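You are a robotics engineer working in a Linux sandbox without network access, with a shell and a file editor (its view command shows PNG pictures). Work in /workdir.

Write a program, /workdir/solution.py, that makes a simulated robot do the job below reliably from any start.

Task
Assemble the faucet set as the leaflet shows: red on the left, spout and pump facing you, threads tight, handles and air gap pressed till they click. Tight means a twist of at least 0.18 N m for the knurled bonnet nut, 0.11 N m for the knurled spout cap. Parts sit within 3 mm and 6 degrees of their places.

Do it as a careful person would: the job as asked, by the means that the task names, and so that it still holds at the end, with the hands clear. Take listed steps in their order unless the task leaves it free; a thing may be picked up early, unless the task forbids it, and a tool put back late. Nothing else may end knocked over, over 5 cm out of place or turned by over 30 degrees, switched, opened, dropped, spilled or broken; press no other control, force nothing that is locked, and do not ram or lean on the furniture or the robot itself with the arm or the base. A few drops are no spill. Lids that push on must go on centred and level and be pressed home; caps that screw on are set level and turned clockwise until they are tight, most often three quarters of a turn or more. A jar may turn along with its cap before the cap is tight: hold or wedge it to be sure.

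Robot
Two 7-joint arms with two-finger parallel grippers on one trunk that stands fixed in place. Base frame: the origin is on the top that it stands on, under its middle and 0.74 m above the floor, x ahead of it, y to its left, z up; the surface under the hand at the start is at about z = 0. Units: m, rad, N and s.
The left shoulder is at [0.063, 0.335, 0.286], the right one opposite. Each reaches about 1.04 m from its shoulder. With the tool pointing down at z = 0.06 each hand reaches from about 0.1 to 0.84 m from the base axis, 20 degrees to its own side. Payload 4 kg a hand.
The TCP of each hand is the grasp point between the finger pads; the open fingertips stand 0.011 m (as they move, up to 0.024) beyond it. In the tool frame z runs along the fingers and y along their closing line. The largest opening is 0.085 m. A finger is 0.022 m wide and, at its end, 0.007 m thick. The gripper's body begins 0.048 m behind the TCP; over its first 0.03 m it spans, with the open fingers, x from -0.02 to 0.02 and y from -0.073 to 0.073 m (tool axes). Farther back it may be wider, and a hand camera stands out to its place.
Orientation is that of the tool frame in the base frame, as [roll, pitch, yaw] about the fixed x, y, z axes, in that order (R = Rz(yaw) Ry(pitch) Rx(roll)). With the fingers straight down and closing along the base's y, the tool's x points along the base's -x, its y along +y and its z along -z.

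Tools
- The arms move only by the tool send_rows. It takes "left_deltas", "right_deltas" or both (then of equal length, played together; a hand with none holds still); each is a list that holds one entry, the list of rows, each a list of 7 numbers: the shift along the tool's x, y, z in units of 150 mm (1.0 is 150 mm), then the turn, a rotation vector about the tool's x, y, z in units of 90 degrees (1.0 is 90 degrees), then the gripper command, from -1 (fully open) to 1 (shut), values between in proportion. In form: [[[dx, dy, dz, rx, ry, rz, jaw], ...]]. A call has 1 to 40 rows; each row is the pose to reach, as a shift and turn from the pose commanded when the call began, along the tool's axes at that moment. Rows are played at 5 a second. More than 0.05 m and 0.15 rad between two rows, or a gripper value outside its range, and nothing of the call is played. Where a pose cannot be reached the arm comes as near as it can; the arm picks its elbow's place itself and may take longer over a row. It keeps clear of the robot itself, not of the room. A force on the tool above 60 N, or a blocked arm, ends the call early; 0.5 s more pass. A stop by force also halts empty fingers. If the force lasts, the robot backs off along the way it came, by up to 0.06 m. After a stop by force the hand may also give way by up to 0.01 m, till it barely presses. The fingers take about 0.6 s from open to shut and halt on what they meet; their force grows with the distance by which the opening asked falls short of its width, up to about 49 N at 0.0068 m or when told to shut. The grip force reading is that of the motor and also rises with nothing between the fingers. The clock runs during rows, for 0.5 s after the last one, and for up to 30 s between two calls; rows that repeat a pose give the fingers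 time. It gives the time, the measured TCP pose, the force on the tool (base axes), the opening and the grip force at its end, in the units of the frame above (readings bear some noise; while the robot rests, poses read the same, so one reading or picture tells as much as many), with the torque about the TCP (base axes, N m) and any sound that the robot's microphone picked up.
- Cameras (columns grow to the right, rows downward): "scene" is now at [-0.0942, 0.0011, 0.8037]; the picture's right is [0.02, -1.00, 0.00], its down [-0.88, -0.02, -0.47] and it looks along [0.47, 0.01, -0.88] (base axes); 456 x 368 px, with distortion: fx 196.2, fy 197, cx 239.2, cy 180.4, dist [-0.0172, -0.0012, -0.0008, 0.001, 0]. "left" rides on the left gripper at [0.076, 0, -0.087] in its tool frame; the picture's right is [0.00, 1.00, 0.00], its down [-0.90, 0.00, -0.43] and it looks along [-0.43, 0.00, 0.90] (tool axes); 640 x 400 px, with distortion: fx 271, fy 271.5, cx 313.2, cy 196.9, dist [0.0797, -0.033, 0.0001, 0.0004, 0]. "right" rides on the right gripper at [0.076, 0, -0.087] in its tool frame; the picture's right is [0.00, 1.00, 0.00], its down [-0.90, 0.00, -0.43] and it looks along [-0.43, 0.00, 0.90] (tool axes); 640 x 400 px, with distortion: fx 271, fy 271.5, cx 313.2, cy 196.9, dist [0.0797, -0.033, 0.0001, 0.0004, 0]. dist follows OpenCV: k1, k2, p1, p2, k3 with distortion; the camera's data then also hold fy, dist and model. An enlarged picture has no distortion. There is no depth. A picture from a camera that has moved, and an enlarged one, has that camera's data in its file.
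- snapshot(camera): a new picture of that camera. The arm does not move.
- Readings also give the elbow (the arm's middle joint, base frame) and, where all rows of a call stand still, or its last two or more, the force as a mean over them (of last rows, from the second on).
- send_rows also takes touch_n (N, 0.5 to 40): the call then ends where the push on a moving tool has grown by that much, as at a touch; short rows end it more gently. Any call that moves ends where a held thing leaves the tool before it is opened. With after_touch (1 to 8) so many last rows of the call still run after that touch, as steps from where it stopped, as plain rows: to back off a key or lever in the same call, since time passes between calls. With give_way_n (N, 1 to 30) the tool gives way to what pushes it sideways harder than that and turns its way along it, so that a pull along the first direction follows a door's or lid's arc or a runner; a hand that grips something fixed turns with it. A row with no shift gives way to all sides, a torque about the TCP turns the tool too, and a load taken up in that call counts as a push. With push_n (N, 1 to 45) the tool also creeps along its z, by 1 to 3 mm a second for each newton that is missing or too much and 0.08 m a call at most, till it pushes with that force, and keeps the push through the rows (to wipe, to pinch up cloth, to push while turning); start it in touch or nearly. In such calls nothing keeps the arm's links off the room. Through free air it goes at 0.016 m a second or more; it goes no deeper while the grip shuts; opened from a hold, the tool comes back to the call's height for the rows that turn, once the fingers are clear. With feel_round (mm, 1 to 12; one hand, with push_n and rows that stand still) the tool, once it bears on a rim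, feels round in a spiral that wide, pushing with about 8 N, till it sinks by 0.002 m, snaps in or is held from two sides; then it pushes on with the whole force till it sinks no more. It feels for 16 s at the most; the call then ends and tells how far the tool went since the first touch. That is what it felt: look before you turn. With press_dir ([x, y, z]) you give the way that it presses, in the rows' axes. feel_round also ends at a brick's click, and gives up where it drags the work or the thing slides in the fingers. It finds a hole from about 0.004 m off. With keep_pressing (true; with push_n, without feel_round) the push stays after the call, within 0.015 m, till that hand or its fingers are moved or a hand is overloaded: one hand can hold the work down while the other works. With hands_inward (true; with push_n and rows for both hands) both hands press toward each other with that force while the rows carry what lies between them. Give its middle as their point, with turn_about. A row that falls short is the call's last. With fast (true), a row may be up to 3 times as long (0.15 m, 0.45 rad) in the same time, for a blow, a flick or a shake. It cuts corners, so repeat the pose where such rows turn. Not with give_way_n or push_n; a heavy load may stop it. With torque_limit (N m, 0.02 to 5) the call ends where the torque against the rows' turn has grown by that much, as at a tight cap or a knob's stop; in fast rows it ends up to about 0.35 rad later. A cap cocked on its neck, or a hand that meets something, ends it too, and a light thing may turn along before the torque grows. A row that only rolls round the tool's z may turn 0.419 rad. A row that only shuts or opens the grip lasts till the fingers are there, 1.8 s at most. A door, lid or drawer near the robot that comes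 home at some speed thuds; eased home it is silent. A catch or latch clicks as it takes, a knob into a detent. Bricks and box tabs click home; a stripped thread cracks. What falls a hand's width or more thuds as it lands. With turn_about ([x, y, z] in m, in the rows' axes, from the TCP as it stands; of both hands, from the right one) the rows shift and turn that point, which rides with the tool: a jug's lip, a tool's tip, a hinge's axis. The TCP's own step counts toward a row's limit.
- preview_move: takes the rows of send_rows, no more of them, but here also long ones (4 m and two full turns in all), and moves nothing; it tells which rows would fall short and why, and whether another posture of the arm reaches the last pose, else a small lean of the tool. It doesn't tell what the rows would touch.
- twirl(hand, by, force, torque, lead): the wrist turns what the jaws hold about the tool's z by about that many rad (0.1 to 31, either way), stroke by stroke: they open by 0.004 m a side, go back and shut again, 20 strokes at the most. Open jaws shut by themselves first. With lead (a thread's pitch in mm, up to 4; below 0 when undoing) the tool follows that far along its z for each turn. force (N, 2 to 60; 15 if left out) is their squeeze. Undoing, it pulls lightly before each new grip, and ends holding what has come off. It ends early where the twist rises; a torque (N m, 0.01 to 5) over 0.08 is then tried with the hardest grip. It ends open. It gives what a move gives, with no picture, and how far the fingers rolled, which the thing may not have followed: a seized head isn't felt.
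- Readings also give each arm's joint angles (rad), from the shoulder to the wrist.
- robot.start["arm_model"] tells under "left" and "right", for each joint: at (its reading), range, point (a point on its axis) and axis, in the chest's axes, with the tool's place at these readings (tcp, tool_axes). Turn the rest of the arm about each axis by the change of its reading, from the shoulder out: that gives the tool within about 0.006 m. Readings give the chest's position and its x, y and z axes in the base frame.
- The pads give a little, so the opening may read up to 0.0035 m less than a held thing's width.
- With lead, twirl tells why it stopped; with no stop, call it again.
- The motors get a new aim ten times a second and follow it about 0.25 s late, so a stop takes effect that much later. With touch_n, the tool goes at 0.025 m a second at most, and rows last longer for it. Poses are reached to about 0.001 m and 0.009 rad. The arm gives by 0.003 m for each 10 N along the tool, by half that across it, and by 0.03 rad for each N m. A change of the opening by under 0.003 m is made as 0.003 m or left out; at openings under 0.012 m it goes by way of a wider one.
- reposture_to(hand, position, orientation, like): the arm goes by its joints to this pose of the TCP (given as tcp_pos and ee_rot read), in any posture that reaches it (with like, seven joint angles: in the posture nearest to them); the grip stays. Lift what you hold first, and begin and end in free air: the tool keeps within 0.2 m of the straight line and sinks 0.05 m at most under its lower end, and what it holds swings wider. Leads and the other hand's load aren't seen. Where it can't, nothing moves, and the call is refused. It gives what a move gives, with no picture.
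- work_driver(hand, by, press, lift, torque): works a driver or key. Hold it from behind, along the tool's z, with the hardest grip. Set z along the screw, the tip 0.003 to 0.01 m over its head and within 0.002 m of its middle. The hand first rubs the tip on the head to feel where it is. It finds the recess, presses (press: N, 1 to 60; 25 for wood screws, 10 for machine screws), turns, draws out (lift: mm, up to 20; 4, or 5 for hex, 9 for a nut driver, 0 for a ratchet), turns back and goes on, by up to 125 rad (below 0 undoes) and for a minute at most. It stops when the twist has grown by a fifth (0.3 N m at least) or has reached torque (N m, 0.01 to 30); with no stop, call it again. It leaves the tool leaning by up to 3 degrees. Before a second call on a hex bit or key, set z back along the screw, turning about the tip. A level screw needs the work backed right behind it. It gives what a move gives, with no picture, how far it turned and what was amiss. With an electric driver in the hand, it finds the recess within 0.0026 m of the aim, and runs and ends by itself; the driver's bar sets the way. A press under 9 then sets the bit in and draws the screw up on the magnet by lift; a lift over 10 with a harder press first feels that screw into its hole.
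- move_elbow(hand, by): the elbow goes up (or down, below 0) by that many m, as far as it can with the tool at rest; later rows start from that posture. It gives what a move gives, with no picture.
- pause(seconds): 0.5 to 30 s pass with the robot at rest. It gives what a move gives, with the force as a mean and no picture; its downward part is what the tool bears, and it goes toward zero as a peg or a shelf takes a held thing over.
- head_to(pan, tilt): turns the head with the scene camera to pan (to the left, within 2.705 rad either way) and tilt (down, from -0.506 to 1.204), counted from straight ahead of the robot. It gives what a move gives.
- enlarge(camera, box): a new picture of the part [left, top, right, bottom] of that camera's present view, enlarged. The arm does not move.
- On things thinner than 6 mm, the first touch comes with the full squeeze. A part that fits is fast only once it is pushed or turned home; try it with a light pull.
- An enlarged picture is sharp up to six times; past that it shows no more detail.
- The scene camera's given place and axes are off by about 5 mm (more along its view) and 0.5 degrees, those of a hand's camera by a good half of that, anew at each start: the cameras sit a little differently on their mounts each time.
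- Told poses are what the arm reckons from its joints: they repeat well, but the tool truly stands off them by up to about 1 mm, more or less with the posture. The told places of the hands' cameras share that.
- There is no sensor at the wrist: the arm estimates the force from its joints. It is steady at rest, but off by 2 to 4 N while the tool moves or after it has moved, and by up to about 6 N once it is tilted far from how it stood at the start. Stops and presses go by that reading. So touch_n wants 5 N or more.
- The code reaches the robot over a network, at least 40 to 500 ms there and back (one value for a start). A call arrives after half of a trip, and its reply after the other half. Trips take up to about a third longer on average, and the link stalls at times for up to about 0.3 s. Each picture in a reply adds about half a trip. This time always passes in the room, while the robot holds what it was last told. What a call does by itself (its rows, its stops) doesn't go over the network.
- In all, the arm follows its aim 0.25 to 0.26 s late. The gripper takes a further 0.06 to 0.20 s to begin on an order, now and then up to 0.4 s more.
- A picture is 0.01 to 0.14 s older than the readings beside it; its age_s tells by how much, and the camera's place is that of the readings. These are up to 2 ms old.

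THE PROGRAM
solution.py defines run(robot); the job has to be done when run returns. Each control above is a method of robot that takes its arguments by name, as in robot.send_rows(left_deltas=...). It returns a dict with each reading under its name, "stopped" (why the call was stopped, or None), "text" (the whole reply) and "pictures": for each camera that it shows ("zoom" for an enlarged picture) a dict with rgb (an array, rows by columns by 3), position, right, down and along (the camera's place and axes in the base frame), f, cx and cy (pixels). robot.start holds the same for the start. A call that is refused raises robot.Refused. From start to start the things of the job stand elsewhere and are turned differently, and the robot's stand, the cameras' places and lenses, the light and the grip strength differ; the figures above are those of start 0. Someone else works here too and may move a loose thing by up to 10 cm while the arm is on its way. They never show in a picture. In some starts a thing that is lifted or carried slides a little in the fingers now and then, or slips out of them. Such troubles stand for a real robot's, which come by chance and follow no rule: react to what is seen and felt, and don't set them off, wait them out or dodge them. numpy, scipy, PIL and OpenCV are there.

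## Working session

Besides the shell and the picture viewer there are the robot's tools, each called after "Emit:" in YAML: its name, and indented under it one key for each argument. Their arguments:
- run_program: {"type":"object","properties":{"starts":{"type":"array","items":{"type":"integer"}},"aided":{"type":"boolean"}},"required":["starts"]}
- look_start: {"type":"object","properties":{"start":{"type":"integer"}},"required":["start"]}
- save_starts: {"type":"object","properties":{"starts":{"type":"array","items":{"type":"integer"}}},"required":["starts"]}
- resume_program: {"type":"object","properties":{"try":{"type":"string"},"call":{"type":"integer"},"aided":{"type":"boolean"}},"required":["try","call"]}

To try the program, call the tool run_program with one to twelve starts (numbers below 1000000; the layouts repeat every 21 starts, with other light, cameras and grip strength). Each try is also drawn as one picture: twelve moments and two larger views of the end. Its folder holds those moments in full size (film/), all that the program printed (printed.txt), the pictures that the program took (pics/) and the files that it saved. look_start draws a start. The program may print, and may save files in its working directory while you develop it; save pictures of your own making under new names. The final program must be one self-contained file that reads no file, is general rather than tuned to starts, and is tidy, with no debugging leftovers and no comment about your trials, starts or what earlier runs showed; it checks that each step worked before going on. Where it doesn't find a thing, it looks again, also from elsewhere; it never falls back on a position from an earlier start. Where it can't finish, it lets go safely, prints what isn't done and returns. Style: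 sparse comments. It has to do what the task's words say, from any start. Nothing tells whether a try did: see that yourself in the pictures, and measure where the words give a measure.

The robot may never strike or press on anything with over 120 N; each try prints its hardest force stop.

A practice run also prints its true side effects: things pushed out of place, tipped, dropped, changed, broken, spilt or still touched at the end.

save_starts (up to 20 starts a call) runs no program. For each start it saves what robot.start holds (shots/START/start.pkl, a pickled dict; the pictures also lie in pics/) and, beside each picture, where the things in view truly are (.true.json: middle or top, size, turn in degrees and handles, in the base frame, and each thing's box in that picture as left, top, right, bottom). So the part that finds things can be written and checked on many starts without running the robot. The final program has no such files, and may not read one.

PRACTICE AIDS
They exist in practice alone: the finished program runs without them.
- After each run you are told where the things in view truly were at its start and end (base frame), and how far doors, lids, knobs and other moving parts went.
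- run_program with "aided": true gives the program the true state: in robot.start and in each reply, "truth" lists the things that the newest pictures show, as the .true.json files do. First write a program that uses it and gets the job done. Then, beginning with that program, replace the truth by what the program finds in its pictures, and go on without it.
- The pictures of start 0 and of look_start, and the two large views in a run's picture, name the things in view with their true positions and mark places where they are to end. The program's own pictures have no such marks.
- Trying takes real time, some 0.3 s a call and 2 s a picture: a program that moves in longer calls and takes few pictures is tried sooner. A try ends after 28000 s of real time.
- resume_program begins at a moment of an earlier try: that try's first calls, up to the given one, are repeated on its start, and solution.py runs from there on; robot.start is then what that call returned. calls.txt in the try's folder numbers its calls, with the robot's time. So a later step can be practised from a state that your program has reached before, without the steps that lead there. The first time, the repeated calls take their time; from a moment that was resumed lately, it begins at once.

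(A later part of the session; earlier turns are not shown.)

```bash
cd /workdir; cat src/70_fitter.py
```

```text
# ---------------------------------------------------------------- the job

PITCH = 1.5


class Fitter(Worker):
    def __init__(self, robot):
        super().__init__(robot)
        self.done = []
        self.aimed = None       # the arm and tool pose of the present attempt

    def approach(self, part):
        """Brings a hand close over the part, looking as it goes, until a plan fits what it sees."""
        bench = self.bench
        for _ in range(6):
            if part.pose is None:
                self.seek(part)
            move = bench.plan(part)
            if move.cost == np.inf:
                self.spot(self.overlook(part.middle * [1, 1, 0], 0.36), part)
                continue
            arm, before, self.aimed = move.arm, part.pose, (move.arm, move.take.tool)
            self.travel(arm, move.take.hover, move.take.posture)
            if not self.spot(arm, part):
                bench.misses.append(self.aimed)
            elif move := bench.follow(move, part, before):
                before, tool = part.pose, move.take.tool
                arm.jaws(move.take.opening)
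                arm.go(shift(z=np.clip(part.points()[:, 2].max() - tool[2, 3], 0, 0.04) + 0.02) @ tool @ BACK, step=0.025)
                if not self.confirm(arm, part):
                    bench.misses.append(self.aimed)
                elif move := bench.follow(move, part, before):
                    return move
        part.refute()
        raise Trouble('there is no way to take it')

    def reach_in(self, arm, tool):
        arm.aim = arm.pose
        if not arm.feel(tool @ BACK, tool):
            raise Trouble('the fingers met something on the way down')

    def fetch(self, part):
        """Takes the part up or, where it has no room for that, pushes it to where it has more."""
        move = self.approach(part)
        arm = move.arm
        arm.jaws(move.take.opening)
        self.reach_in(arm, move.take.tool)
        if not move.width:
            start = arm.pose
            arm.feel(pose(move.slide) @ arm.aim, step=0.003, force=12)
            part.pose = pose((arm.pose - start)[:3, 3] - unit(move.slide) * 0.006) @ part.pose
            arm.line(pose(-unit(move.slide) * 0.004) @ arm.aim, step=0.004)
            arm.go(arm.aim @ BACK, step=0.012)
            return move
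        if abs(arm.jaws(0) - move.width) > 0.0045:
            raise Trouble('the fingers did not get it')
        across = (inv(arm.pose) @ move.take.tool)[1, 3]
        arm.load, arm.held, arm.shown = part, shift(y=-across) @ inv(arm.pose) @ part.pose, None
        arm.go(shift(z=0.004) @ arm.aim, step=0.004)
        if move.slide.any() and not arm.feel(pose(move.slide) @ arm.aim, force=12):
            raise Trouble('it is caught under the deck')
        arm.go(shift(z=0.035) @ arm.aim, step=0.012)
        self.sight_load(arm)
        return move

    def carry(self, arm, goals, rise):
        """Takes the load over the best of the goals; gives that goal and the opening to let go with."""
        put = self.bench.put(arm, self.bench.relief(arm.load), inv(arm.held), arm.width, goals, rise)
        if put.cost == np.inf:
            raise Trouble('it cannot be put there as it sits in the fingers')
        self.aimed, hover = (arm, put.tool), at_height(put.tool, put.hover[2, 3])
        q = arm.links.inverse(hover, put.posture, 1.0)[0]
        self.travel(arm, *((put.hover, put.posture) if q is None else (hover, q)))
        return put.tool @ arm.held, put.opening

    def release(self, arm, opening):
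        part, arm.load = arm.load, None
        if part:
            part.pose = arm.pose @ arm.held
        arm.jaws(opening)
        arm.line(arm.aim @ BACK, step=0.012)

    def lay_down(self, arm):
        part = arm.load
        for _ in range(3):
            planned = arm.held
            goal, opening = self.carry(arm, self.bench.layings(part, self.bench.relief(part), planned), PUT_RISE)
            try:
                self.sight_load(arm)
            except Trouble:
                break
            if near(planned, arm.held, 0.004, 6 * DEG):
                break
        arm.feel(part.shape.standing(goal, -0.008) @ inv(arm.held), step=0.003, force=7)
        self.release(arm, opening)
        part.pose = part.settled(part.pose)

    def line_up(self, arm, part, goal):
        """Lowers the load by eye to just over its way in; gives the goal as seen, or None if the load slid."""
        planned, error = arm.held, pose()
        height = self.bench.place(part)[2, 3] + (part.entry + 6) * MM
        for doubt in (1.5, 0.6, 0.4, 0.4):
            self.sight_load(arm)
            if not near(planned, arm.held, 0.004, 6 * DEG):
                return None
            error = self.sight_place(arm, part, error, doubt)
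            above = at_height(error @ goal, height)
            if near(part.pose, above, 0.0025, 2 * DEG):
                break
            arm.go(shift(z=0.015) @ above @ inv(arm.held), step=0.02)
            arm.feel(above @ inv(arm.held))
        return error @ goal

    def peck(self, arm):
        """Sets the load down lightly round about what stops it, until it finds its way in."""
        stop = arm.pose
        for i in range(1, 28):
            aside = pose(turn(EZ, 2.4 * i)[:3, 0] * 0.00062 * np.sqrt(i + 2)) @ stop
            arm.play([at_height(arm.aim, stop[2, 3] + 0.002)] + [shift(z=up * MM) @ aside for up in (2, 2, 0, -2.4, -2.4)])
            if arm.pose[2, 3] < stop[2, 3] - 0.0009:
                return True
        return False

    def sink(self, arm, part, goal):
        """Lowers the load onto its place, giving way to what guides it; tells whether it got there."""
        home, tool = self.bench.place(part)[2, 3], goal @ inv(arm.held)
        let_fall = goal[2, 3] > home + 0.003
        slack = max(min((part.entry - part.stands_off) / 2, 6), part.sinks) * MM

        def excess():
            return (arm.pose @ arm.held)[2, 3] - max(goal[2, 3] + 0.003, home + part.stands_off * MM + slack)

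        start, calm, bottom = arm.pose, arm.force, tool[2, 3] - (0 if let_fall else 0.003)
        arm.aim, goals = start, [at_height(tool, start[2, 3] - 0.004)]
        for _ in range(6):
            if arm.feel(*goals, at_height(tool, bottom), step=0.0025, force=6) and let_fall:
                break
            before, goals = excess(), []
            arm.push(9)
            side = (arm.force - calm) * [1, 1, 0]
            if excess() <= 0:
                break
            if np.linalg.norm(side) > 3.5:
                arm.line(pose(side * 0.00015 + EZ * 0.001) @ arm.aim)
            elif excess() > before - 0.002 and not self.peck(arm):
                break
            tool = arm.aim
        self.sight_load(arm)
        if excess() > 0:
            arm.line(at_height(arm.aim, start[2, 3] + 0.01), step=0.008)
            self.sight_load(arm)
            return False
        return True

    def seat(self, arm, part):
        bench, blocked = self.bench, 0
        for _ in range(5):
            goal, opening = self.carry(arm, bench.seatings(part, bench.relief(part)), part.entry * MM + PUT_RISE)
            goal = self.line_up(arm, part, goal)
            if goal is None:
                continue
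            if self.sink(arm, part, goal):
                self.release(arm, opening)
                part.pose = self.bench.seated(part, part.stands_off * MM)
                return self.check(arm, part, part.stands_off)
            blocked += 1
            if blocked == 2:
                break
        raise Trouble('it does not go on')

    def inspect(self, arm, part, high=0.0):
        """Tells whether the part is seen to sit on its place, at most so many mm too high."""
        place = self.bench.place(part)
        for again in (False, True):
            if again:
                arm = self.overlook(part.middle, 0.24)
            view = self.look(arm, box_around(part.points(0.01), 0.008), part)
            frame = pose(place[:3, 3] + EZ * (part.middle - place[:3, 3]))
            trials = [(part.pose, spreads(1.5, 1.5, 1.5, 0.7, 0.7, 3)), (part.pose, spreads(4, 4, 4, 5, 5, 8))]
            trials += [(shift(z=rise) @ part.pose, spreads(4, 4, 4, 6, 6, 10)) for rise in (0.008, 0.016)]
            trials += [(part.pose @ turn(EZ, yaw * DEG), spreads(2, 2, 2, 1, 1, 10)) for yaw in (20, -20, 40, -40) if part.order]
            seen = match(view, part.shape, trials, frame, 0.12)
            off = inv(place) @ seen.pose
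            if seen.plausible() and np.less([np.hypot(*off[:2, 3]), off[2, 3], lean_of(off)],
                                          [0.006, (high + 3) * MM, 4 * DEG]).all():
                part.pose = seen.pose
                part.pose = self.bench.seated(part, high * MM)
                return True
        if seen.plausible():
            part.pose = seen.pose
        return False

    def check(self, arm, part, high=0.0):
        part.fitted = self.inspect(arm, part, high)
        if not part.fitted:
            raise Trouble('it does not sit right')

    def come_over(self, part, grips, turns=(0.0,)):
        """Brings a hand over the fitted part, for a grip with room for these turns; gives the tool's goal."""
        bench, options = self.bench, []
        relief = bench.relief(part)
        for arm, grip, S in itertools.product(self.arms, grips, part.twins):
            T = part.pose @ S @ grip.tool
            stances = [bench.stance(arm, relief, about(part.pose[:3, 3], turn(EZ, a)) @ T, grip.width, 0.08, (0.005,))
                       for a in turns]
            cost = max(stance.cost for stance in stances) + grip.cost + (arm is not self.active)
            if cost < np.inf:
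                options.append((cost + 0.2 * np.abs(stances[0].posture - arm.joints).sum(), arm, stances[0]))
        if not options:
            raise Trouble('there is no room to get at it')
        _, arm, stance = min(options, key=lambda option: option[0])
        self.aimed = arm, stance.tool
        self.travel(arm, stance.hover, stance.posture)
        error = self.sight_place(arm, part)
        arm.jaws(stance.opening)
        arm.go(shift(z=0.005) @ error @ stance.tool @ BACK, step=0.02)
        return arm, error, error @ stance.tool

    def screw(self, part, by):
        """Screws the part down or, below 0, up; tells whether it got tight and how far the fingers rolled."""
        grip = cheapest(part.grips)
        grip = dataclasses.replace(grip, tool=shift(z=0.002) @ grip.tool)
        arm, _, tool = self.come_over(part, [grip], (0, 1.0, -1.0))
        self.reach_in(arm, tool)
        rolled = 0
        for _ in range(4 if by > 0 else 1):
            arm.call('twirl', hand=arm.name, by=by, force=20, torque=part.torque * (1 if by > 0 else 3),
                     lead=np.sign(by) * PITCH)
            rolled += abs(self.cell.reading.get('fingers rolled', 0))
            if tight := 'rose to the torque' in self.cell.reading['text']:
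                break
        self.release(arm, grip.width + 0.012)
        return tight, rolled

    def tighten(self, part):
        tight, rolled = self.screw(part, 30)
        part.pose = self.bench.seated(part)
        if not tight:
            self.check(self.active, part, part.stands_off)
            raise Trouble('it does not get tight')
        if rolled < 10 and not self.inspect(self.active, part):
            self.screw(part, -22)
            part.fitted = False
            raise Trouble('it jammed on its thread')

    def press(self, part):
        tips = Grip(shift(z=part.shape.hull()[:, 2].max()) @ downward() @ shift(z=-tip_reach(0)), 0, 0, True)
        arm, _, tool = self.come_over(part, [tips])
        arm.feel(shift(z=-0.01) @ tool, step=0.003, force=7)
        for force in (30, 45):
            if not self.cell.clicked:
                arm.push(force)
        if not self.cell.clicked:
            arm.line(shift(z=-0.018) @ arm.aim, step=0.001)
        arm.aim = arm.pose
        arm.line(shift(z=0.045) @ arm.aim, step=0.015)
        arm.jaws(OPEN)
        part.pose = self.bench.seated(part)
        if not self.cell.clicked:
            self.check(arm, part, part.stands_off)
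            raise Trouble('it did not click')

    def face(self, part):
        """Swivels the part until it stands as in the leaflet; tells whether that was needed."""
        for turned in range(4):
            angle = wrap(yaw_of(self.bench.place(part)) - yaw_of(part.pose), 2 * np.pi / part.order)
            if abs(angle) < 3 * DEG:
                return turned > 0
            arm, error, tool = self.come_over(part, [grip for grip in part.grips if grip.seats], np.linspace(0, angle, 4))
            self.reach_in(arm, tool)
            width, swivel = arm.jaws(0), about(apply(error, part.pose[:3, 3]), turn(EZ, angle / 20))
            arm.play([np.linalg.matrix_power(swivel, i + 1) @ tool for i in range(20)], touch_n=15)
            part.pose = arm.pose @ inv(tool) @ part.pose
            self.release(arm, width + 0.01)
            part.pose = self.bench.seated(part, part.stands_off * MM)
            self.check(arm, part, part.stands_off)
        raise Trouble('it does not turn as the leaflet shows')

    def install(self, part):
        for _ in range(5):
            if part.fitted:
                break
            move = self.fetch(part)
            self.cell.clicked = False
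            if move.seats:
                self.seat(move.arm, part)
            elif move.width:
                self.lay_down(move.arm)
        if not part.fitted:
            raise Trouble('it cannot be taken in a way that fits')
        if part.order == 1 or part.order == 4 and not self.cell.clicked:
            self.face(part)
        if part.torque:
            self.tighten(part)
        if part.clicks and not self.cell.clicked:
            self.press(part)

    def review(self):
        """Looks the finished faucet over and turns back what has swung aside."""
        named = {part.name: part for part in self.bench.parts}
        for part in (named['spout'], named['soap pump']):
            if not self.inspect(self.overlook(part.middle, 0.24), part):
                raise Trouble(f'the {part.name} is not seen in its place')
            if self.face(part) and part is named['spout']:
                self.tighten(named['spout cap'])

    def let_go(self):
        """Frees the hand at work, laying down what it holds."""
        arm = self.active
        if arm is None:
            return
        part = arm.load
        if part and arm.width > 0.003:
            self.lay_down(arm)
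            return
        arm.load = None
        self.release(arm, min(arm.width + 0.01, OPEN))
        if part:
            self.seek(part, (arm.pose @ arm.held)[:3, 3])

    def persist(self, name, step, *arguments):
        """Tries a step until it has worked, clearing up after each failure."""
        for attempt in range(6):
            try:
                if attempt:
                    self.let_go()
                step(*arguments)
                self.done.append(name)
                return
            except Trouble as trouble:
                print(f'{name}: {trouble}')
                self.bench.misses += [self.aimed] * (self.aimed is not None)
                self.aimed = None
        raise Trouble(f'gave up on the {name}')

    def clear_hands(self):
        for arm in sorted(self.arms, key=lambda arm: arm is not self.active):
            self.park(arm)

    def work(self):
        steps = [('survey', self.survey), *[(part.name, self.install, part) for part in self.bench.parts],
                 ('last look', self.review)]
        try:
            self.persist('start', self.clear_hands)
            for step in steps:
                self.persist(*step)
        except Trouble as trouble:
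            print(f'Not done, since it {trouble}:', ', '.join(name for name, *_ in steps if name not in self.done))
            with contextlib.suppress(Trouble):
                self.let_go()
        with contextlib.suppress(Trouble):
            self.persist('end', self.clear_hands)


def run(robot):
    Fitter(robot).work()
```

```bash
cd /workdir; cat dev/off.py dev/trace.py dev/truth.py dev/t6.py dev/drop.py build.sh; cat dev/mock.py; ls tmp | head -100; ls runs
```

```text
"""offline helpers"""
import glob,pickle,time,sys,os,json
for _f in sorted(glob.glob('/workdir/src/*.py')): exec(compile(open(_f).read(),_f,'exec'))
exec(open('/workdir/dev/truth.py').read())
np.set_printoptions(precision=2,suppress=True,linewidth=200)
def pic(n):
    n=n[:-3] if n.endswith('.pk') else n
    p=pickle.load(open(n+'.pk','rb')); p['rgb']=cv2.imread(n+('.png' if os.path.exists(n+'.png') else '.jpg'))[:,:,::-1].copy(); return p
def vpic(run,n): return pic(glob.glob('/workdir/runs/%s/v%04d_*.pk'%(run,n))[0])
class Rb: Refused=KeyError
_W={}
def world(run,p=None):
    k=int(run.split('start')[1])%21
    if 'cat' not in _W:
        _W['cat']=catalogue(); import copy
        globals()['catalogue']=lambda: [copy.copy(q) for q in _W['cat']]
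        for n in ('valve_shape','deck_shape','jig_shape'): globals()[n]=functools.cache(globals()[n])
    if _W.get('k')!=k: _W['k']=k; _W['s']=pickle.load(open('/workdir/shots/%d/start.pkl'%k,'rb'))
    r=Rb(); r.start=_W['s']; w=Fitter(r)
    for q in w.bench.parts: q.refuted=[]
    if p is not None: restore(w,p)
    return w
def restore(w,p):
    w.bench.pose=p['deck']
    for q in w.bench.parts: q.pose,q.fitted=p['parts'][q.name]
    if p.get('clutter') is not None: w.bench.bare,w.bench.cluttered=np.unpackbits(p['clutter']).reshape(2,*CELLS)>0
    for a,j in zip(w.arms,p['joints']): w.cell.reading[a.name+'_joint angles']=j
def named(w,n): return [q for q in w.bench.parts if q.name==n][0]
def view_of(w,p):
    v=View(p,p['eye'],p['wood']); v.robot=v.depths([(finger_shape(p['width']),p['tool']),(limb_shape(600),pose()),*w.arms[0].limbs,*w.arms[1].limbs])
    t=v.depths(w.bench.things(*[named(w,n) for n in p['ignored']])); k=2*int(.003*v.f/max(v.eye[2,3]-.05,.12))+1
    v.front=np.min([v.robot,t,cv2.erode(t,np.ones((k,k),np.uint8))+.01],axis=0); return v
def draw(view,rgb,items,k=1,crop=None):
    im=cv2.resize(rgb[:,:,::-1],None,fx=k,fy=k,interpolation=cv2.INTER_CUBIC) if k!=1 else rgb[:,:,::-1].copy()
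    allp=[]
    for it in items:
        sh,T=it[:2]; col=it[2] if len(it)>2 else (255,0,255)
        P,N=view.edges(sh,T,view.depths([(sh,T)]))
        uv=(view.project(P)[0]+.5)*k; allp.append(uv)
        for u,v in uv.astype(int): cv2.circle(im,(u,v),0 if k<2 else 1,col,-1)
    if crop and len(np.vstack(allp)):
        uv=np.vstack(allp); c=(uv.min(0)+uv.max(0))/2; h=max(uv.max(0)-uv.min(0))*.6+4
        im=cv2.resize(cv2.getRectSubPix(im,(int(2*h),int(2*h)),tuple(map(float,c))),(crop,crop),interpolation=cv2.INTER_AREA)
    return im
def sheet(ims,cols,f='tmp/a.png'):
    H=max(i.shape[0] for i in ims);W=max(i.shape[1] for i in ims)
    ims=[np.pad(i,((0,H-i.shape[0]),(0,W-i.shape[1]),(0,0))) for i in ims]; ims+=[ims[0]*0]*(-len(ims)%cols)
    cv2.imwrite(f,np.vstack([np.hstack(ims[i:i+cols]) for i in range(0,len(ims),cols)]))
def label(im,t): 
    im=np.ascontiguousarray(im); cv2.putText(im,t,(2,12),0,.42,(0,0,0),3); cv2.putText(im,t,(2,12),0,.42,(0,255,255),1); return im
import time, pickle, sys, traceback
np.set_printoptions(precision=1, suppress=True, linewidth=200)
LOG = open('log.txt', 'w'); T0 = time.time()
def say(*a): print(*a, file=LOG, flush=True)
def extra(d):
    return ' | '.join(l[:170] for l in d['text'].split('\n') if not l.startswith(('time_s', 'left_', 'right_', 'chest', 'head pan', 'left joints', 'right joints', 'stops so far')))
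_call = Cell.call
def call(s, name, **kw):
    s.n = getattr(s, 'n', 0) + 1
    d = _call(s, name, **kw); e = extra(d)
    e = e.replace('the force on the tool changed by as much as was asked', 'touch').replace("; the commanded pose now lies on the row's line, as far along as the tool got", '')
    if name == 'enlarge': s.last = d['pictures']['zoom']
    elif e and name not in ('snapshot', 'head_to') or name == 'reposture_to': say('    >', s.n, name, sys._getframe(3).f_code.co_name, sys._getframe(4).f_code.co_name, e[:330])
    return d
Cell.call = call
def truth_of(w, part, T=None, th=None):
    T = part.pose if T is None else T
    l = [t for t in th or w.cell.reading.get('truth') or [] if t['name'] == TN.get(part.name, part.name)]
    if not l or T is None: return None, ''
    c = apply(T, true_mid(part))
    t = min(l, key=lambda t: np.linalg.norm(c - t['centre']))
    return t, 'err%s lean %.0f/%s' % ((c - t['centre']) / MM, lean_of(T) / DEG, t['tilt'])
_look = Worker.look
def look(w, arm, points, *ignored):
    v = _look(w, arm, points, *ignored); c = w.cell
    why = sys._getframe(1).f_code.co_name.replace('<listcomp>', 'survey')
    n = 'v%04d_%s' % (c.n, why); p = dict(c.last)
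    cv2.imwrite(n + '.jpg', p.pop('rgb')[:, :, ::-1], [cv2.IMWRITE_JPEG_QUALITY, 97, cv2.IMWRITE_JPEG_SAMPLING_FACTOR, cv2.IMWRITE_JPEG_SAMPLING_FACTOR_444])
    p.update(cam=arm.name, tool=arm.pose, width=arm.width, truth=c.reading.get('truth'), deck=w.bench.pose, eye=v.eye, wood=c.wood[arm.name], joints=[a.joints for a in w.arms],
             parts={q.name: (q.pose, q.fitted) for q in w.bench.parts}, job=getattr(w, 'job', None), load=arm.load and arm.load.name, held=arm.held, shown=arm.shown, clutter=np.packbits([w.bench.bare, w.bench.cluttered]) if why in ('spot', 'seek') else None, ignored=[q.name for q in ignored])
    pickle.dump(p, open(n + '.pk', 'wb'))
    return v
Worker.look = look
def traced(cls, name, after=None):
    f = getattr(cls, name)
    def g(w, *a, **k):
        M.clear(); r = f(w, *a, **k); say(w.cell.n, 't%.0f' % w.cell.reading['time_s'], name, after(w, r, *a) if after else ''); return r
    setattr(cls, name, g)
def tilt(T): return np.arccos(-T[2, 2]) / DEG
_match = match; M = []; _agree = agreement; A = [0]
def match(*a, **k): M.append(_match(*a, **k)); return M[-1]
def agreement(*a): A[0] = _agree(*a); return A[0]
def lk(): return 'like ' + ' / '.join('%.2f %.2f %.2f #%d' % (m.edge, m.colour, m.share, m.trial) for m in M[:3])
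def true_at(w, part):
    t = truth_of(w, part, w.bench.place(part))[0]
    return t and 'TRUE %s yaw %s tilt %s z %s' % ((np.array(t['centre']) - w.F) / MM, t['yaw'], t['tilt'], t['foot_top_z'])
traced(Worker, 'find_deck', lambda w, r: ((w.bench.pose[:3, 3] - w.F) / MM, round(yaw_of(w.bench.pose) / DEG, 2), round(A[0], 2)))
traced(Worker, 'find_mount', lambda w, r, a: '%s %s %s %.2f' % (a.name, w.cell.mounts[a.name][:3, 3] / MM, rotvec(w.cell.mounts[a.name]) / DEG * 10, A[0]))
_sd = Worker.sight_deck
def sight_deck(w, a):
    for d in _sd(w, a): say('deck', a.name, (np.array(d[:2]) - w.F[:2]) / MM, '%.2f %.2f' % (d[2] / DEG, A[0])); yield d
Worker.sight_deck = sight_deck
traced(Worker, 'survey', lambda w, r: ' | '.join('%s %s' % (p.name, truth_of(w, p, None, w.cell.robot.start.get('truth'))[1][3:] if p.pose is not None else 'MISSING') for p in w.bench.parts))
traced(Worker, 'confirm', lambda w, r, a, p: '%s %s %s' % (r, lk(), truth_of(w, p)[1]))
traced(Worker, 'seek', lambda w, r, p, *a: '%s %s %s' % (p.name, p.pose[:3, 3] / MM, truth_of(w, p)[1]))
traced(Worker, 'sight_place', lambda w, r, a, p, *x: 'shift %s %.2f' % (((r @ w.bench.place(p))[:3, 3] - w.bench.place(p)[:3, 3] + (w.bench.pose[:3, 3] - w.F) * w.F.any()) / MM, A[0]))
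traced(Fitter, 'approach', lambda w, m, p: '%s w%.0f open %.0f tilt %.0f cost %.1f %.1f seats %s at %s slide %s' % (m.arm.name, m.width / MM, m.take.opening / MM, tilt(m.take.tool), m.cost, m.take.cost, m.seats, m.take.tool[:3, 3] / MM, m.slide / MM))
traced(Fitter, 'lay_down')
traced(Fitter, 'peck', lambda w, r, a: r)
traced(Fitter, 'screw', lambda w, r, *a: r)
traced(Fitter, 'review')
traced(Fitter, 'reach_in', lambda w, r, a, T: 'miss %s' % ((a.pose - T)[:3, 3] / MM))
traced(Fitter, 'sink', lambda w, r, a, p, g: '%s tilt %.0f off %s F %s %s' % (r, tilt(a.pose), (p.pose - g)[:3, 3] / MM, a.read('wrist_force'), true_at(w, p)))
_insp = Fitter.inspect
def inspect(w, a, p, *x):
    M.clear(); r = None
    try: r = _insp(w, a, p, *x); return r
    finally:
        if M: off = inv(w.bench.place(p)) @ M[-1].pose; say(w.cell.n, 'inspect', r, lk(), 'off', off[:3, 3] / MM, 'lean %.1f yaw %.1f' % (lean_of(off) / DEG, yaw_of(off) / DEG), true_at(w, p))
Fitter.inspect = inspect
_sl = Worker.sight_load
def sight_load(w, a):
    h = a.held; M.clear()
    try: _sl(w, a)
    finally:
        D = a.held @ inv(h); c = apply(h, a.load.shape.hull().mean(0))
        say(w.cell.n, 'load w%.1f moved %s %s ' % (a.width / MM, (apply(D, c) - c) / MM, rotvec(D) / DEG), lk(), truth_of(w, a.load)[1])
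Worker.sight_load = sight_load
_acall = Arm.call
def acall(a, name, aim=None, **k):
    before = a.pose
    try: return _acall(a, name, aim, **k)
    finally:
        if name == 'twirl' or 'push_n' in k or ('touch_n' in k and sys._getframe(4).f_code.co_name in ('sink', 'press')):
            say('   ', 'twirl' if name == 'twirl' else 'push' if 'push_n' in k else 'feel', 'went', (a.pose - before)[:3, 3] / MM, 'tip %.1f' % ((a.pose[2, 3] - tip_reach(max(a.width, 0))) / MM),
                'foot %.1f' % ((a.pose @ a.held)[2, 3] / MM) if a.load else '', 'F', a.read('wrist_force'), a.read('wrist_torque') * 100)
Arm.call = acall
_inst = Fitter.install
def install(w, part):
    w.job = part.name; say('=====', part.name, 'real %.0f' % (time.time() - T0))
    try: _inst(w, part)
    except Trouble as e: say('!!!!!', w.cell.n, part.name, e); raise
Fitter.install = install
def begin(robot):
    w = Fitter(robot); w.F = np.zeros(3)
    if robot.start.get('truth'): w.F = true_parts([], robot.start['truth'])[:3, 3]
    return w

_persist = Fitter.persist
def persist(w, name, step, *a):
    def guarded(*a):
        try: return step(*a)
        except Trouble: raise
        except Exception: say(traceback.format_exc()); print('BUG', traceback.format_exc()[-200:]); raise Trouble('bug')
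    return _persist(w, name, guarded, *a)
Fitter.persist = persist
TN = {'spout': 'swivel spout', 'spout cap': 'knurled spout cap', 'hot handle': 'hot faucet handle', 'cold handle': 'cold faucet handle', 'pump collar': 'soap pump collar', 'hot bonnet nut': 'knurled bonnet nut', 'cold bonnet nut': 'knurled bonnet nut'}
def true_mid(part):
    P = part.shape.skin[:, :3]
    return {'spout': np.array([0.082, 0, 0.048]), 'soap pump': np.array([0.0305, 0, 0.0545])}.get(part.name, (P.min(0) + P.max(0)) / 2)
def true_pose(part, t):
    yaw = t['yaw'] * DEG
    if part.name == 'spout': R = turn(EZ, yaw - np.pi / 2) @ turn(EY, t['tilt'] * DEG)
    elif part.name == 'soap pump': R = turn(EZ, yaw - np.pi / 2) if t['tilt'] < 45 else turn(EZ, yaw + np.pi) @ turn(EY, 7.5 * DEG) @ turn(EX, -np.pi / 2)
    else: R = turn(EZ, yaw)
    return pose(t['centre']) @ R @ pose(-true_mid(part))
def true_parts(parts, things):
    for part in parts:
        l = sorted([t for t in things if t['name'] == TN.get(part.name, part.name)], key=lambda t: -t['centre'][1] * part.place[0])
        if l and not (part.name == 'cold bonnet nut' and len(l) == 1): part.pose = true_pose(part, l[0])
    sp = [t for t in things if t['name'] == 'swivel spout'][0]['centre']
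    return shift(round(sp[0] - 0.071, 3), sp[1] + 0.385)
def run(robot):
    w = begin(robot)
    try: w.work()
    except Exception: say(traceback.format_exc()); print(traceback.format_exc()[-300:])
    finally: print('real %.0f sim %.0f' % (time.time() - T0, w.cell.reading['time_s']), [p.name for p in w.bench.parts if not p.fitted])
# practice only: lets go of parts in mid-carry, to try the recovery
RNG = [None]; LEFT = {}; DROP = 0.75
_acall2 = Arm.call
def acall2(a, name, aim=None, **k):
    key = a.name + '_deltas'
    if RNG[0] is None: RNG[0] = np.random.default_rng(int(abs(a.cell.robot.start['left_tcp_pos'][0] * 1e4 + a.cell.robot.start['right_tcp_pos'][1] * 1e6)) + SALT)
    if a.load and name == 'send_rows' and set(k) == {key}:
        n = LEFT.setdefault(a.load.name, int(RNG[0].integers(3, 46)) if RNG[0].random() < DROP else 10 ** 6)
        rows = k[key][0]
        if n < len(rows):
            LEFT[a.load.name] = 10 ** 6; jaw = float(max(1 - 2 * (a.width + 0.014) / OPEN, -1))
            rows = (rows + rows[-1:] * 2)[:min(n + 3, 40)]; rows = rows[:n] + [r[:6] + [jaw] for r in rows[n:]]
            part, a.load = a.load, None
            _acall2(a, name, None, **{key: [rows]}); a.jaws(0); a.load = part
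            say('DROP', a.cell.n, part.name, 'from', apply(inv(W[0].bench.pose), (a.pose @ a.held)[:3, 3]) / MM)
            raise Lost('it slipped out of the fingers')
        LEFT[a.load.name] = n - len(rows)
    return _acall2(a, name, aim, **k)
Arm.call = acall2
W = [None]; _seek = Worker.seek
def landed(w, part):
    l = [t for t in w.cell.call('snapshot', camera='scene').get('truth') or [] if t['name'] == TN.get(part.name, part.name)]
    return [((np.array(t['centre']) - w.F) / MM, t['tilt']) for t in l]
class Skip(BaseException): pass
def seek(w, part, *a):
    try: _seek(w, part, *a)
    except Trouble: say('UNSEEN', w.cell.n, part.name, landed(w, part)); raise Skip()
Worker.seek = seek
def run(robot):
    w = W[0] = begin(robot); bad = []
    try:
        w.persist('start', w.clear_hands); w.persist('survey', w.survey)
        for part in w.bench.parts:
            try: w.persist(part.name, w.install, part)
            except (Trouble, Skip):
                bad.append(part.name); say('GAVEUP', w.cell.n, part.name, landed(w, part))
                with contextlib.suppress(Trouble, Skip): w.let_go()
                if part.pose is not None: part.fitted = True
                if len(bad) == 3: break
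        else: w.persist('last look', w.review)
        w.persist('end', w.clear_hands)
    except (Exception, Skip): say(traceback.format_exc()); print(traceback.format_exc()[-200:])
    finally: print('real %.0f sim %.0f' % (time.time() - T0, w.cell.reading['time_s']), bad)
SALT = 0
#!/bin/bash
cd /workdir; cat src/*.py "$@" > solution.py; python3 -m py_compile solution.py
"""A crude kinematic stand-in for the robot, to catch Python errors. usage: mock.py layout [fault ...]"""
import sys, os, json, pickle, glob, time
os.makedirs('/workdir/tmp/mock', exist_ok=True); os.chdir('/workdir/tmp/mock')
for f in glob.glob('*'): os.remove(f)
for _f in sorted(glob.glob('/workdir/src/*.py')) + ['/workdir/dev/truth.py', '/workdir/dev/trace.py', '/workdir/dev/t6.py']: exec(compile(open(_f).read(), _f, 'exec'))
RGB = np.array([(150, 122, 82), (150, 150, 150), (215, 160, 35), (170, 30, 30), (40, 60, 170), (30, 130, 60), (190, 190, 195), (45, 45, 45)], float)
class Mock:
    class Refused(Exception): pass
    def __init__(s, n, faults):
        s.start = pickle.load(open(f'/workdir/shots/{n}/start.pkl', 'rb')); s.faults = faults
        for p in s.start['pictures'].values(): p['rgb'] = np.full_like(p['rgb'], (170, 140, 95))
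        s.c = Cell(s); s.b = Bench(s.c.arms); s.r = {k: v for k, v in s.start.items() if k != 'pictures'}; s.c.reading = s.r
        th = list({(t['name'], tuple(t['centre'])): t for cam in ('scene', 'left', 'right') for t in json.load(open(f'/workdir/shots/{n}/pics/000_{cam}.true.json'))['things']}.values())
        s.b.pose = true_parts(s.b.parts, th); s.A = {a.name: a for a in s.c.arms}; s.eye = eye_of(s.start['pictures']['scene']); s.carried = 0
    def out(s, text='', stopped=None, **k): s.r['time_s'] += 1; return dict(s.r, text=text, stopped=stopped, **k)
    def put(s, a, T, q=None):
        q = a.links.inverse(T, a.joints, 1.0)[0] if q is None else q
        if q is not None: s.r[a.name + '_joint angles'] = q
        s.r[a.name + '_tcp_pos'] = T[:3, 3]; s.r[a.name + '_ee_rot'] = Rotation.from_matrix(T[:3, :3]).as_euler('xyz'); a.aim = T
        if a.load: a.load.pose = T @ a.held
    def settle(s, p):
        pl = s.b.place(p)
        if np.linalg.norm((p.pose - pl)[:2, 3]) < .008 and lean_of(p.pose) < .1: p.pose = s.b.seated(p, 0 if p.fitted else p.stands_off * MM)
        else: p.pose = shift(z=-p.points(.001)[:, 2].min()) @ p.pose
    def jaw(s, a, w):
        if a.load and w > a.width + .002: p, a.load = a.load, None; s.settle(p)
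        if not a.load and w < a.width:
            for p in s.b.parts:
                P = apply(inv(a.pose), p.points(.001)); P = P[(abs(P[:, 0]) < .011) & (abs(P[:, 2] - tip_reach(a.width / 2) + .018) < .018) & (abs(P[:, 1]) < a.width / 2)]
                if len(P) > 5 and np.ptp(P[:, 1]) > w:
                    a.load, a.held = p, shift(y=-(P[:, 1].min() + P[:, 1].max()) / 2) @ inv(a.pose) @ p.pose; s.r[a.name + '_grip_width'] = np.ptp(P[:, 1]); s.carried = 0
        if not a.load: s.r[a.name + '_grip_width'] = w
    def send_rows(s, left_deltas=None, right_deltas=None, push_n=0, **k):
        a = s.A['left' if left_deltas else 'right']; rows = np.array((left_deltas or right_deltas)[0]); T0 = a.aim
        D = np.diff(np.vstack([np.zeros(7), rows]), axis=0)
        assert len(rows) <= 40 and np.linalg.norm(D[:, :3], axis=1).max() * .15 < .0501, 'row too long'
        T = T0 @ pose(rows[-1, :3] * .15) @ turn(rows[-1, 3:6], np.pi / 2); stop = None; text = ''
        if push_n and a.load: T = shift(z=-.01) @ T
        if a.load:
            P, pl = T @ a.held, s.b.place(a.load)
            low = pl[2, 3] + a.load.stands_off * MM - P[2, 3] if np.linalg.norm((P - pl)[:2, 3]) < .008 else -apply(P, a.load.shape.hull())[:, 2].min()
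            if low > 0: T = shift(z=low) @ T; stop = 'touch' if 'touch_n' in k else None
        elif push_n > 20:
            for p in s.b.parts:
                if p.clicks and np.linalg.norm((p.pose - T)[:2, 3]) < .01: p.fitted = True; s.settle(p); text = 'heard: snap'
        s.put(a, T); s.jaw(a, (1 - rows[-1, 6]) / 2 * OPEN)
        if a.load and len(rows) > 6 and T[2, 3] > .15 and (f := next((f for f in s.faults if f in a.load.name), None)):
            s.faults.remove(f); p, a.load = a.load, None; rng = np.random.default_rng(len(f))
            p.pose = pose(apply(s.b.pose, (-.15, rng.uniform(-.2, .2), 0))) @ turn(EZ, rng.uniform(0, 6)) @ p.resting(p.rests[-1]); s.r[a.name + '_grip_width'] = 0.; stop = text = 'left the tool'
        return s.out(text, stop)
    def reposture_to(s, hand, position, orientation, like): s.put(s.A[hand], pose(position, Rotation.from_euler('xyz', orientation).as_matrix()), np.array(like)); return s.out()
    def twirl(s, hand, by, **k):
        for p in s.b.parts:
            if p.torque and np.linalg.norm((p.pose - s.A[hand].pose)[:2, 3]) < .01: p.fitted = by > 0; s.settle(p)
        return s.out('rose to the torque', **{'fingers rolled': 18})
    def head_to(s, **k): return s.out()
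    def pause(s, **k): return s.out()
    def snapshot(s, camera): return s.out(pictures={camera: s.start['pictures'][camera]})
    def enlarge(s, camera, box):
        L = s.start['pictures'][camera]; H, W = L['rgb'].shape[:2]; k = W / (box[2] - box[0]) * 1.0
        eye = s.eye if camera == 'scene' else s.A[camera].pose @ s.A[camera].camera
        pic = dict(rgb=np.full((H, W, 3), (170, 140, 95), np.uint8), position=eye[:3, 3], right=eye[:3, 0], down=eye[:3, 1], along=eye[:3, 2], f=L['f'] * k, cx=(L['cx'] - box[0]) * k, cy=(L['cy'] - box[1]) * k)
        v = View(pic, eye, np.zeros(2)); things = s.b.things() + [(finger_shape(a.width), a.pose) for a in s.A.values()]
        im = pic['rgb'].astype(float); Z = np.full((H, W), 9.)
        for sh, T in things:
            P = apply(T, sh.skin[:, :3]); N = sh.skin[:, 3:6] @ T[:3, :3].T; (y, x), z, ins = v.pixels(P); ins &= (N * (P - eye[:3, 3])).sum(1) < 0
            if not ins.any(): continue
            col = RGB[sh.skin[:, 9].astype(int)] * (.72 + N @ (.14, .1, .3))[:, None]; r = int(.42 * sh.step * MM * v.f / np.median(z[ins]) + .55)
            o = np.flatnonzero(ins); o = o[np.argsort(-z[o])]
            for dy, dx in itertools.product(range(-r, r + 1), repeat=2):
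                yy, xx = np.clip(y[o] + dy, 0, H - 1), np.clip(x[o] + dx, 0, W - 1); m = z[o] < Z[yy, xx]; Z[yy[m], xx[m]] = z[o][m]; im[yy[m], xx[m]] = col[o][m]
        pic['rgb'] = np.clip(im, 0, 255).astype(np.uint8)
        return s.out(pictures={'zoom': pic})
Worker.find_mount = lambda w, a: None; Match.plausible = lambda m, e=0: m.edge > .45 and m.colour > .25 and m.share > .1
m = Mock(int(sys.argv[1]), sys.argv[2:]); run(m)
print('true off', [(p.name, np.round(gap(p.pose, m.b.place(p))[0] / MM)) for p in m.b.parts if gap(p.pose, m.b.place(p))[0] > .001])
011_start1.png
011_start16.png
a.png
b.png
c.py
c1.pk
c1.py
c2.pk
c2.py
d0.pk
d1.pk
d1.py
e1.py
e2.py
e3.py
f1.py
f2.py
l1.py
l2.py
lay.py
lay2.py
lg.sh
m.png
m.py
m2.png
mock
o1
o2
ov.py
p1.py
p1.txt
p2.py
p3.py
p4.py
pa.txt
prof
r1.py
r1.txt
r2.py
rel0.png
rel1.png
rel10.png
rel11.png
rel12.png
rel13.png
rel14.png
rel15.png
rel16.png
rel17.png
rel18.png
rel19.png
rel2.png
rel20.png
rel3.png
rel4.png
rel5.png
rel6.png
rel7.png
rel8.png
rel9.png
res0.pk
res9.pk
s1.py
s2.py
s3.py
sc0.png
sc1.png
sc2.png
src_013
src_014
src_old
t1.py
v1.py
v10.py
v11.py
v12.py
v12d.py
v12e.py
v12f.py
v12r.py
v12s.py
v2.py
v2r.py
v3.py
v4.py
v5.py
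v6.py
v7.py
v8.py
v8r.py
v9.py
003_start0
004_start0
005_start1
006_start1
007_start1
008_start0
008_start14
008_start15
008_start17
008_start18
008_start19
008_start2
008_start3
008_start5
008_start6
008_start8
008_start9
009_start1
009_start12
010_start0
010_start1
010_start4
011_start1
011_start16
012_start21
012_start23
012_start24
012_start27
012_start28
012_start29
012_start30
012_start31
012_start35
012_start37
012_start38
012_start39
013_start21
013_start23
013_start24
013_start27
013_start28
013_start29
013_start30
013_start31
013_start35
013_start37
013_start38
013_start39
014_start42
014_start43
014_start46
014_start47
014_start48
014_start52
014_start53
014_start54
014_start55
014_start57
014_start61
014_start62
```

```bash
cd /workdir; for r in runs/013_*; do echo $r; grep -v '^$' $r/printed.txt | cut -c1-150 | head -8; done; cat tmp/v12.py
```

```text
runs/013_start21
cold cartridge: the cold cartridge is nowhere to be seen
cold cartridge: the cold cartridge is nowhere to be seen
cold cartridge: the cold cartridge is nowhere to be seen
cold cartridge: the cold cartridge is nowhere to be seen
cold cartridge: the cold cartridge is nowhere to be seen
cold cartridge: the cold cartridge is nowhere to be seen
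Not done, since it gave up on the cold cartridge: cold cartridge, deck plate, hot bonnet nut, cold bonnet nut, spout, spout cap, hot handle, cold hand
real 692 sim 894 ['cold cartridge', 'deck plate', 'hot bonnet nut', 'cold bonnet nut', 'spout', 'spout cap', 'hot handle', 'cold handle', 'air gap cap
runs/013_start23
deck plate: it cannot be put there as it sits in the fingers
spout: it slipped out of the fingers
spout cap: there is no way to take it
spout cap: there is no way to take it
spout cap: there is no way to take it
spout cap: there is no way to take it
spout cap: there is no way to take it
spout cap: there is no way to take it
runs/013_start24
air gap cap: it slipped out of the fingers
air gap cap: it does not go on
air gap cap: it does not go on
air gap cap: it slipped out of the fingers
air gap cap: there is no way to take it
air gap cap: there is no way to take it
Not done, since it gave up on the air gap cap: air gap cap, pump collar, air gap cover, soap pump, last look
real 1424 sim 1616 ['air gap cap', 'pump collar', 'air gap cover', 'soap pump']
runs/013_start27
deck plate: there is no way to take it
deck plate: there is no way to take it
deck plate: there is no way to take it
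deck plate: there is no way to take it
deck plate: there is no way to take it
deck plate: there is no way to take it
Not done, since it gave up on the deck plate: deck plate, hot bonnet nut, cold bonnet nut, spout, spout cap, hot handle, cold handle, air gap cap, pum
real 497 sim 531 ['deck plate', 'hot bonnet nut', 'cold bonnet nut', 'spout', 'spout cap', 'hot handle', 'cold handle', 'air gap cap', 'pump collar', 
runs/013_start28
deck plate: the arm did not get there
pump collar: it cannot be put there as it sits in the fingers
soap pump: the fingers did not get it
soap pump: it does not go on
soap pump: it cannot be put there as it sits in the fingers
soap pump: it cannot be put there as it sits in the fingers
soap pump: it cannot be put there as it sits in the fingers
soap pump: it cannot be put there as it sits in the fingers
runs/013_start29
spout cap: it does not sit right
spout cap: it does not go on
spout cap: it slipped out of the fingers
spout cap: it cannot be put there as it sits in the fingers
spout cap: it cannot be put there as it sits in the fingers
spout cap: it cannot be put there as it sits in the fingers
Not done, since it gave up on the spout cap: spout cap, hot handle, cold handle, air gap cap, pump collar, air gap cover, soap pump, last look
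end: it slipped out of the fingers
runs/013_start30
spout cap: it slipped out of the fingers
spout cap: it slipped out of the fingers
spout cap: there is no way to take it
spout cap: there is no way to take it
spout cap: there is no way to take it
spout cap: there is no way to take it
Not done, since it gave up on the spout cap: spout cap, hot handle, cold handle, air gap cap, pump collar, air gap cover, soap pump, last look
real 779 sim 842 ['spout cap', 'hot handle', 'cold handle', 'air gap cap', 'pump collar', 'air gap cover', 'soap pump']
runs/013_start31
air gap cover: it does not sit right
soap pump: there is no way to take it
soap pump: there is no way to take it
soap pump: there is no way to take it
soap pump: there is no way to take it
soap pump: there is no way to take it
soap pump: there is no way to take it
Not done, since it gave up on the soap pump: soap pump, last look
runs/013_start35
deck plate: it cannot be put there as it sits in the fingers
hot bonnet nut: it slipped out of the fingers
hot bonnet nut: there is no way to take it
hot bonnet nut: there is no way to take it
hot bonnet nut: there is no way to take it
hot bonnet nut: there is no way to take it
hot bonnet nut: there is no way to take it
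Not done, since it gave up on the hot bonnet nut: hot bonnet nut, cold bonnet nut, spout, spout cap, hot handle, cold handle, air gap cap, pump collar
runs/013_start37
air gap cover: it slipped out of the fingers
air gap cover: it slipped out of the fingers
soap pump: it cannot be made out in the fingers
soap pump: it cannot be made out in the fingers
soap pump: it cannot be made out in the fingers
soap pump: it cannot be made out in the fingers
soap pump: it cannot be made out in the fingers
soap pump: it cannot be made out in the fingers
runs/013_start38
deck plate: it cannot be put there as it sits in the fingers
air gap cap: it slipped out of the fingers
real 1304 sim 1514 []
runs/013_start39
cold cartridge: it slipped out of the fingers
cold cartridge: it slipped out of the fingers
cold cartridge: the arm did not get there
soap pump: it cannot be put there as it sits in the fingers
soap pump: it cannot be put there as it sits in the fingers
soap pump: it cannot be put there as it sits in the fingers
soap pump: it cannot be put there as it sits in the fingers
soap pump: it cannot be put there as it sits in the fingers
exec(open('dev/off.py').read())
# rest discrimination on confirm views
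def stats(view,shape,T,play=.3):
    front=view.depths([(shape,T)]); points,normals=view.edges(shape,T,front)
    if len(points)<10: return 0,0,0
    offsets,strength=nearest_edges(view.profiles(points,normals,8),np.zeros(len(points)))
    slack=.8+play*MM*view.f/view.project(points)[1]
    h=ramp(strength,.2,.45)*ramp(np.abs(offsets),1.6*slack,.8*slack)
    return h.mean(),len(points),(h*strength).mean()
out=[]; k=int(sys.argv[1]); seen={}
for f in sorted(glob.glob('runs/01[34]_*/v*_confirm.pk'))[:]:
    p=pickle.load(open(f,'rb')); run=f.split('/')[1]
    if p['job'] in('spout','soap pump','deck plate') or not p['truth'] or int(run[-2:])%2!=k: continue
    T=p['parts'][p['job']][0]; l=[t for t in p['truth'] if t['name']==TN.get(p['job'],p['job'])]
    l=[t for t in l if np.linalg.norm(T[:3,3]-t['centre'])<.05]
    if not l: continue
    t=l[0]; key=(run,p['job'],t['tilt']); seen[key]=seen.get(key,0)+1
    if seen[key]>(4 if t['tilt']>5 else 2 if 'cap' in p['job'] or 'cover' in p['job'] or 'hot b' in p['job'] else 1): continue
    p=pic(f); w=world(run,p); v=view_of(w,p); part=named(w,p['job']); m=part.middle; e=v.eye[:3,3]; t0=time.time(); res=[]
    rests=part.rests+([(69,0)] if 'collar' in part.name else [])
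    for rest in rests:
        R=part.resting(rest); h=apply(R,part.shape.hull().mean(0))[2]; c=e+(m-e)*(e[2]-h)/(e[2]-m[2])
        for yaw in (np.arange(0,360,30) if 10<rest[0]<170 else [0,30,60] if part.order else [0]):
            S=shift(*c[:2])@turn(EZ,yaw*DEG+(yaw_of(part.pose@turn(EY,-np.pi/2))+np.pi/2 if 10<rest[0]<170 else 0))@R
            s=match(v,part.shape,[(S,spreads(4,4,.3,.3,.3,10))])
            res.append((rest[0],*stats(v,part.shape,s.pose),s.colour,s.share,np.linalg.norm(apply(s.pose,true_mid(part))-t['centre'])/MM,yaw,s.pose))
    out.append((f,p['job'],t,res,time.time()-t0))
pickle.dump(out,open('tmp/d%d.pk'%k,'wb')); print(len(out),np.mean([o[4] for o in out]))
```

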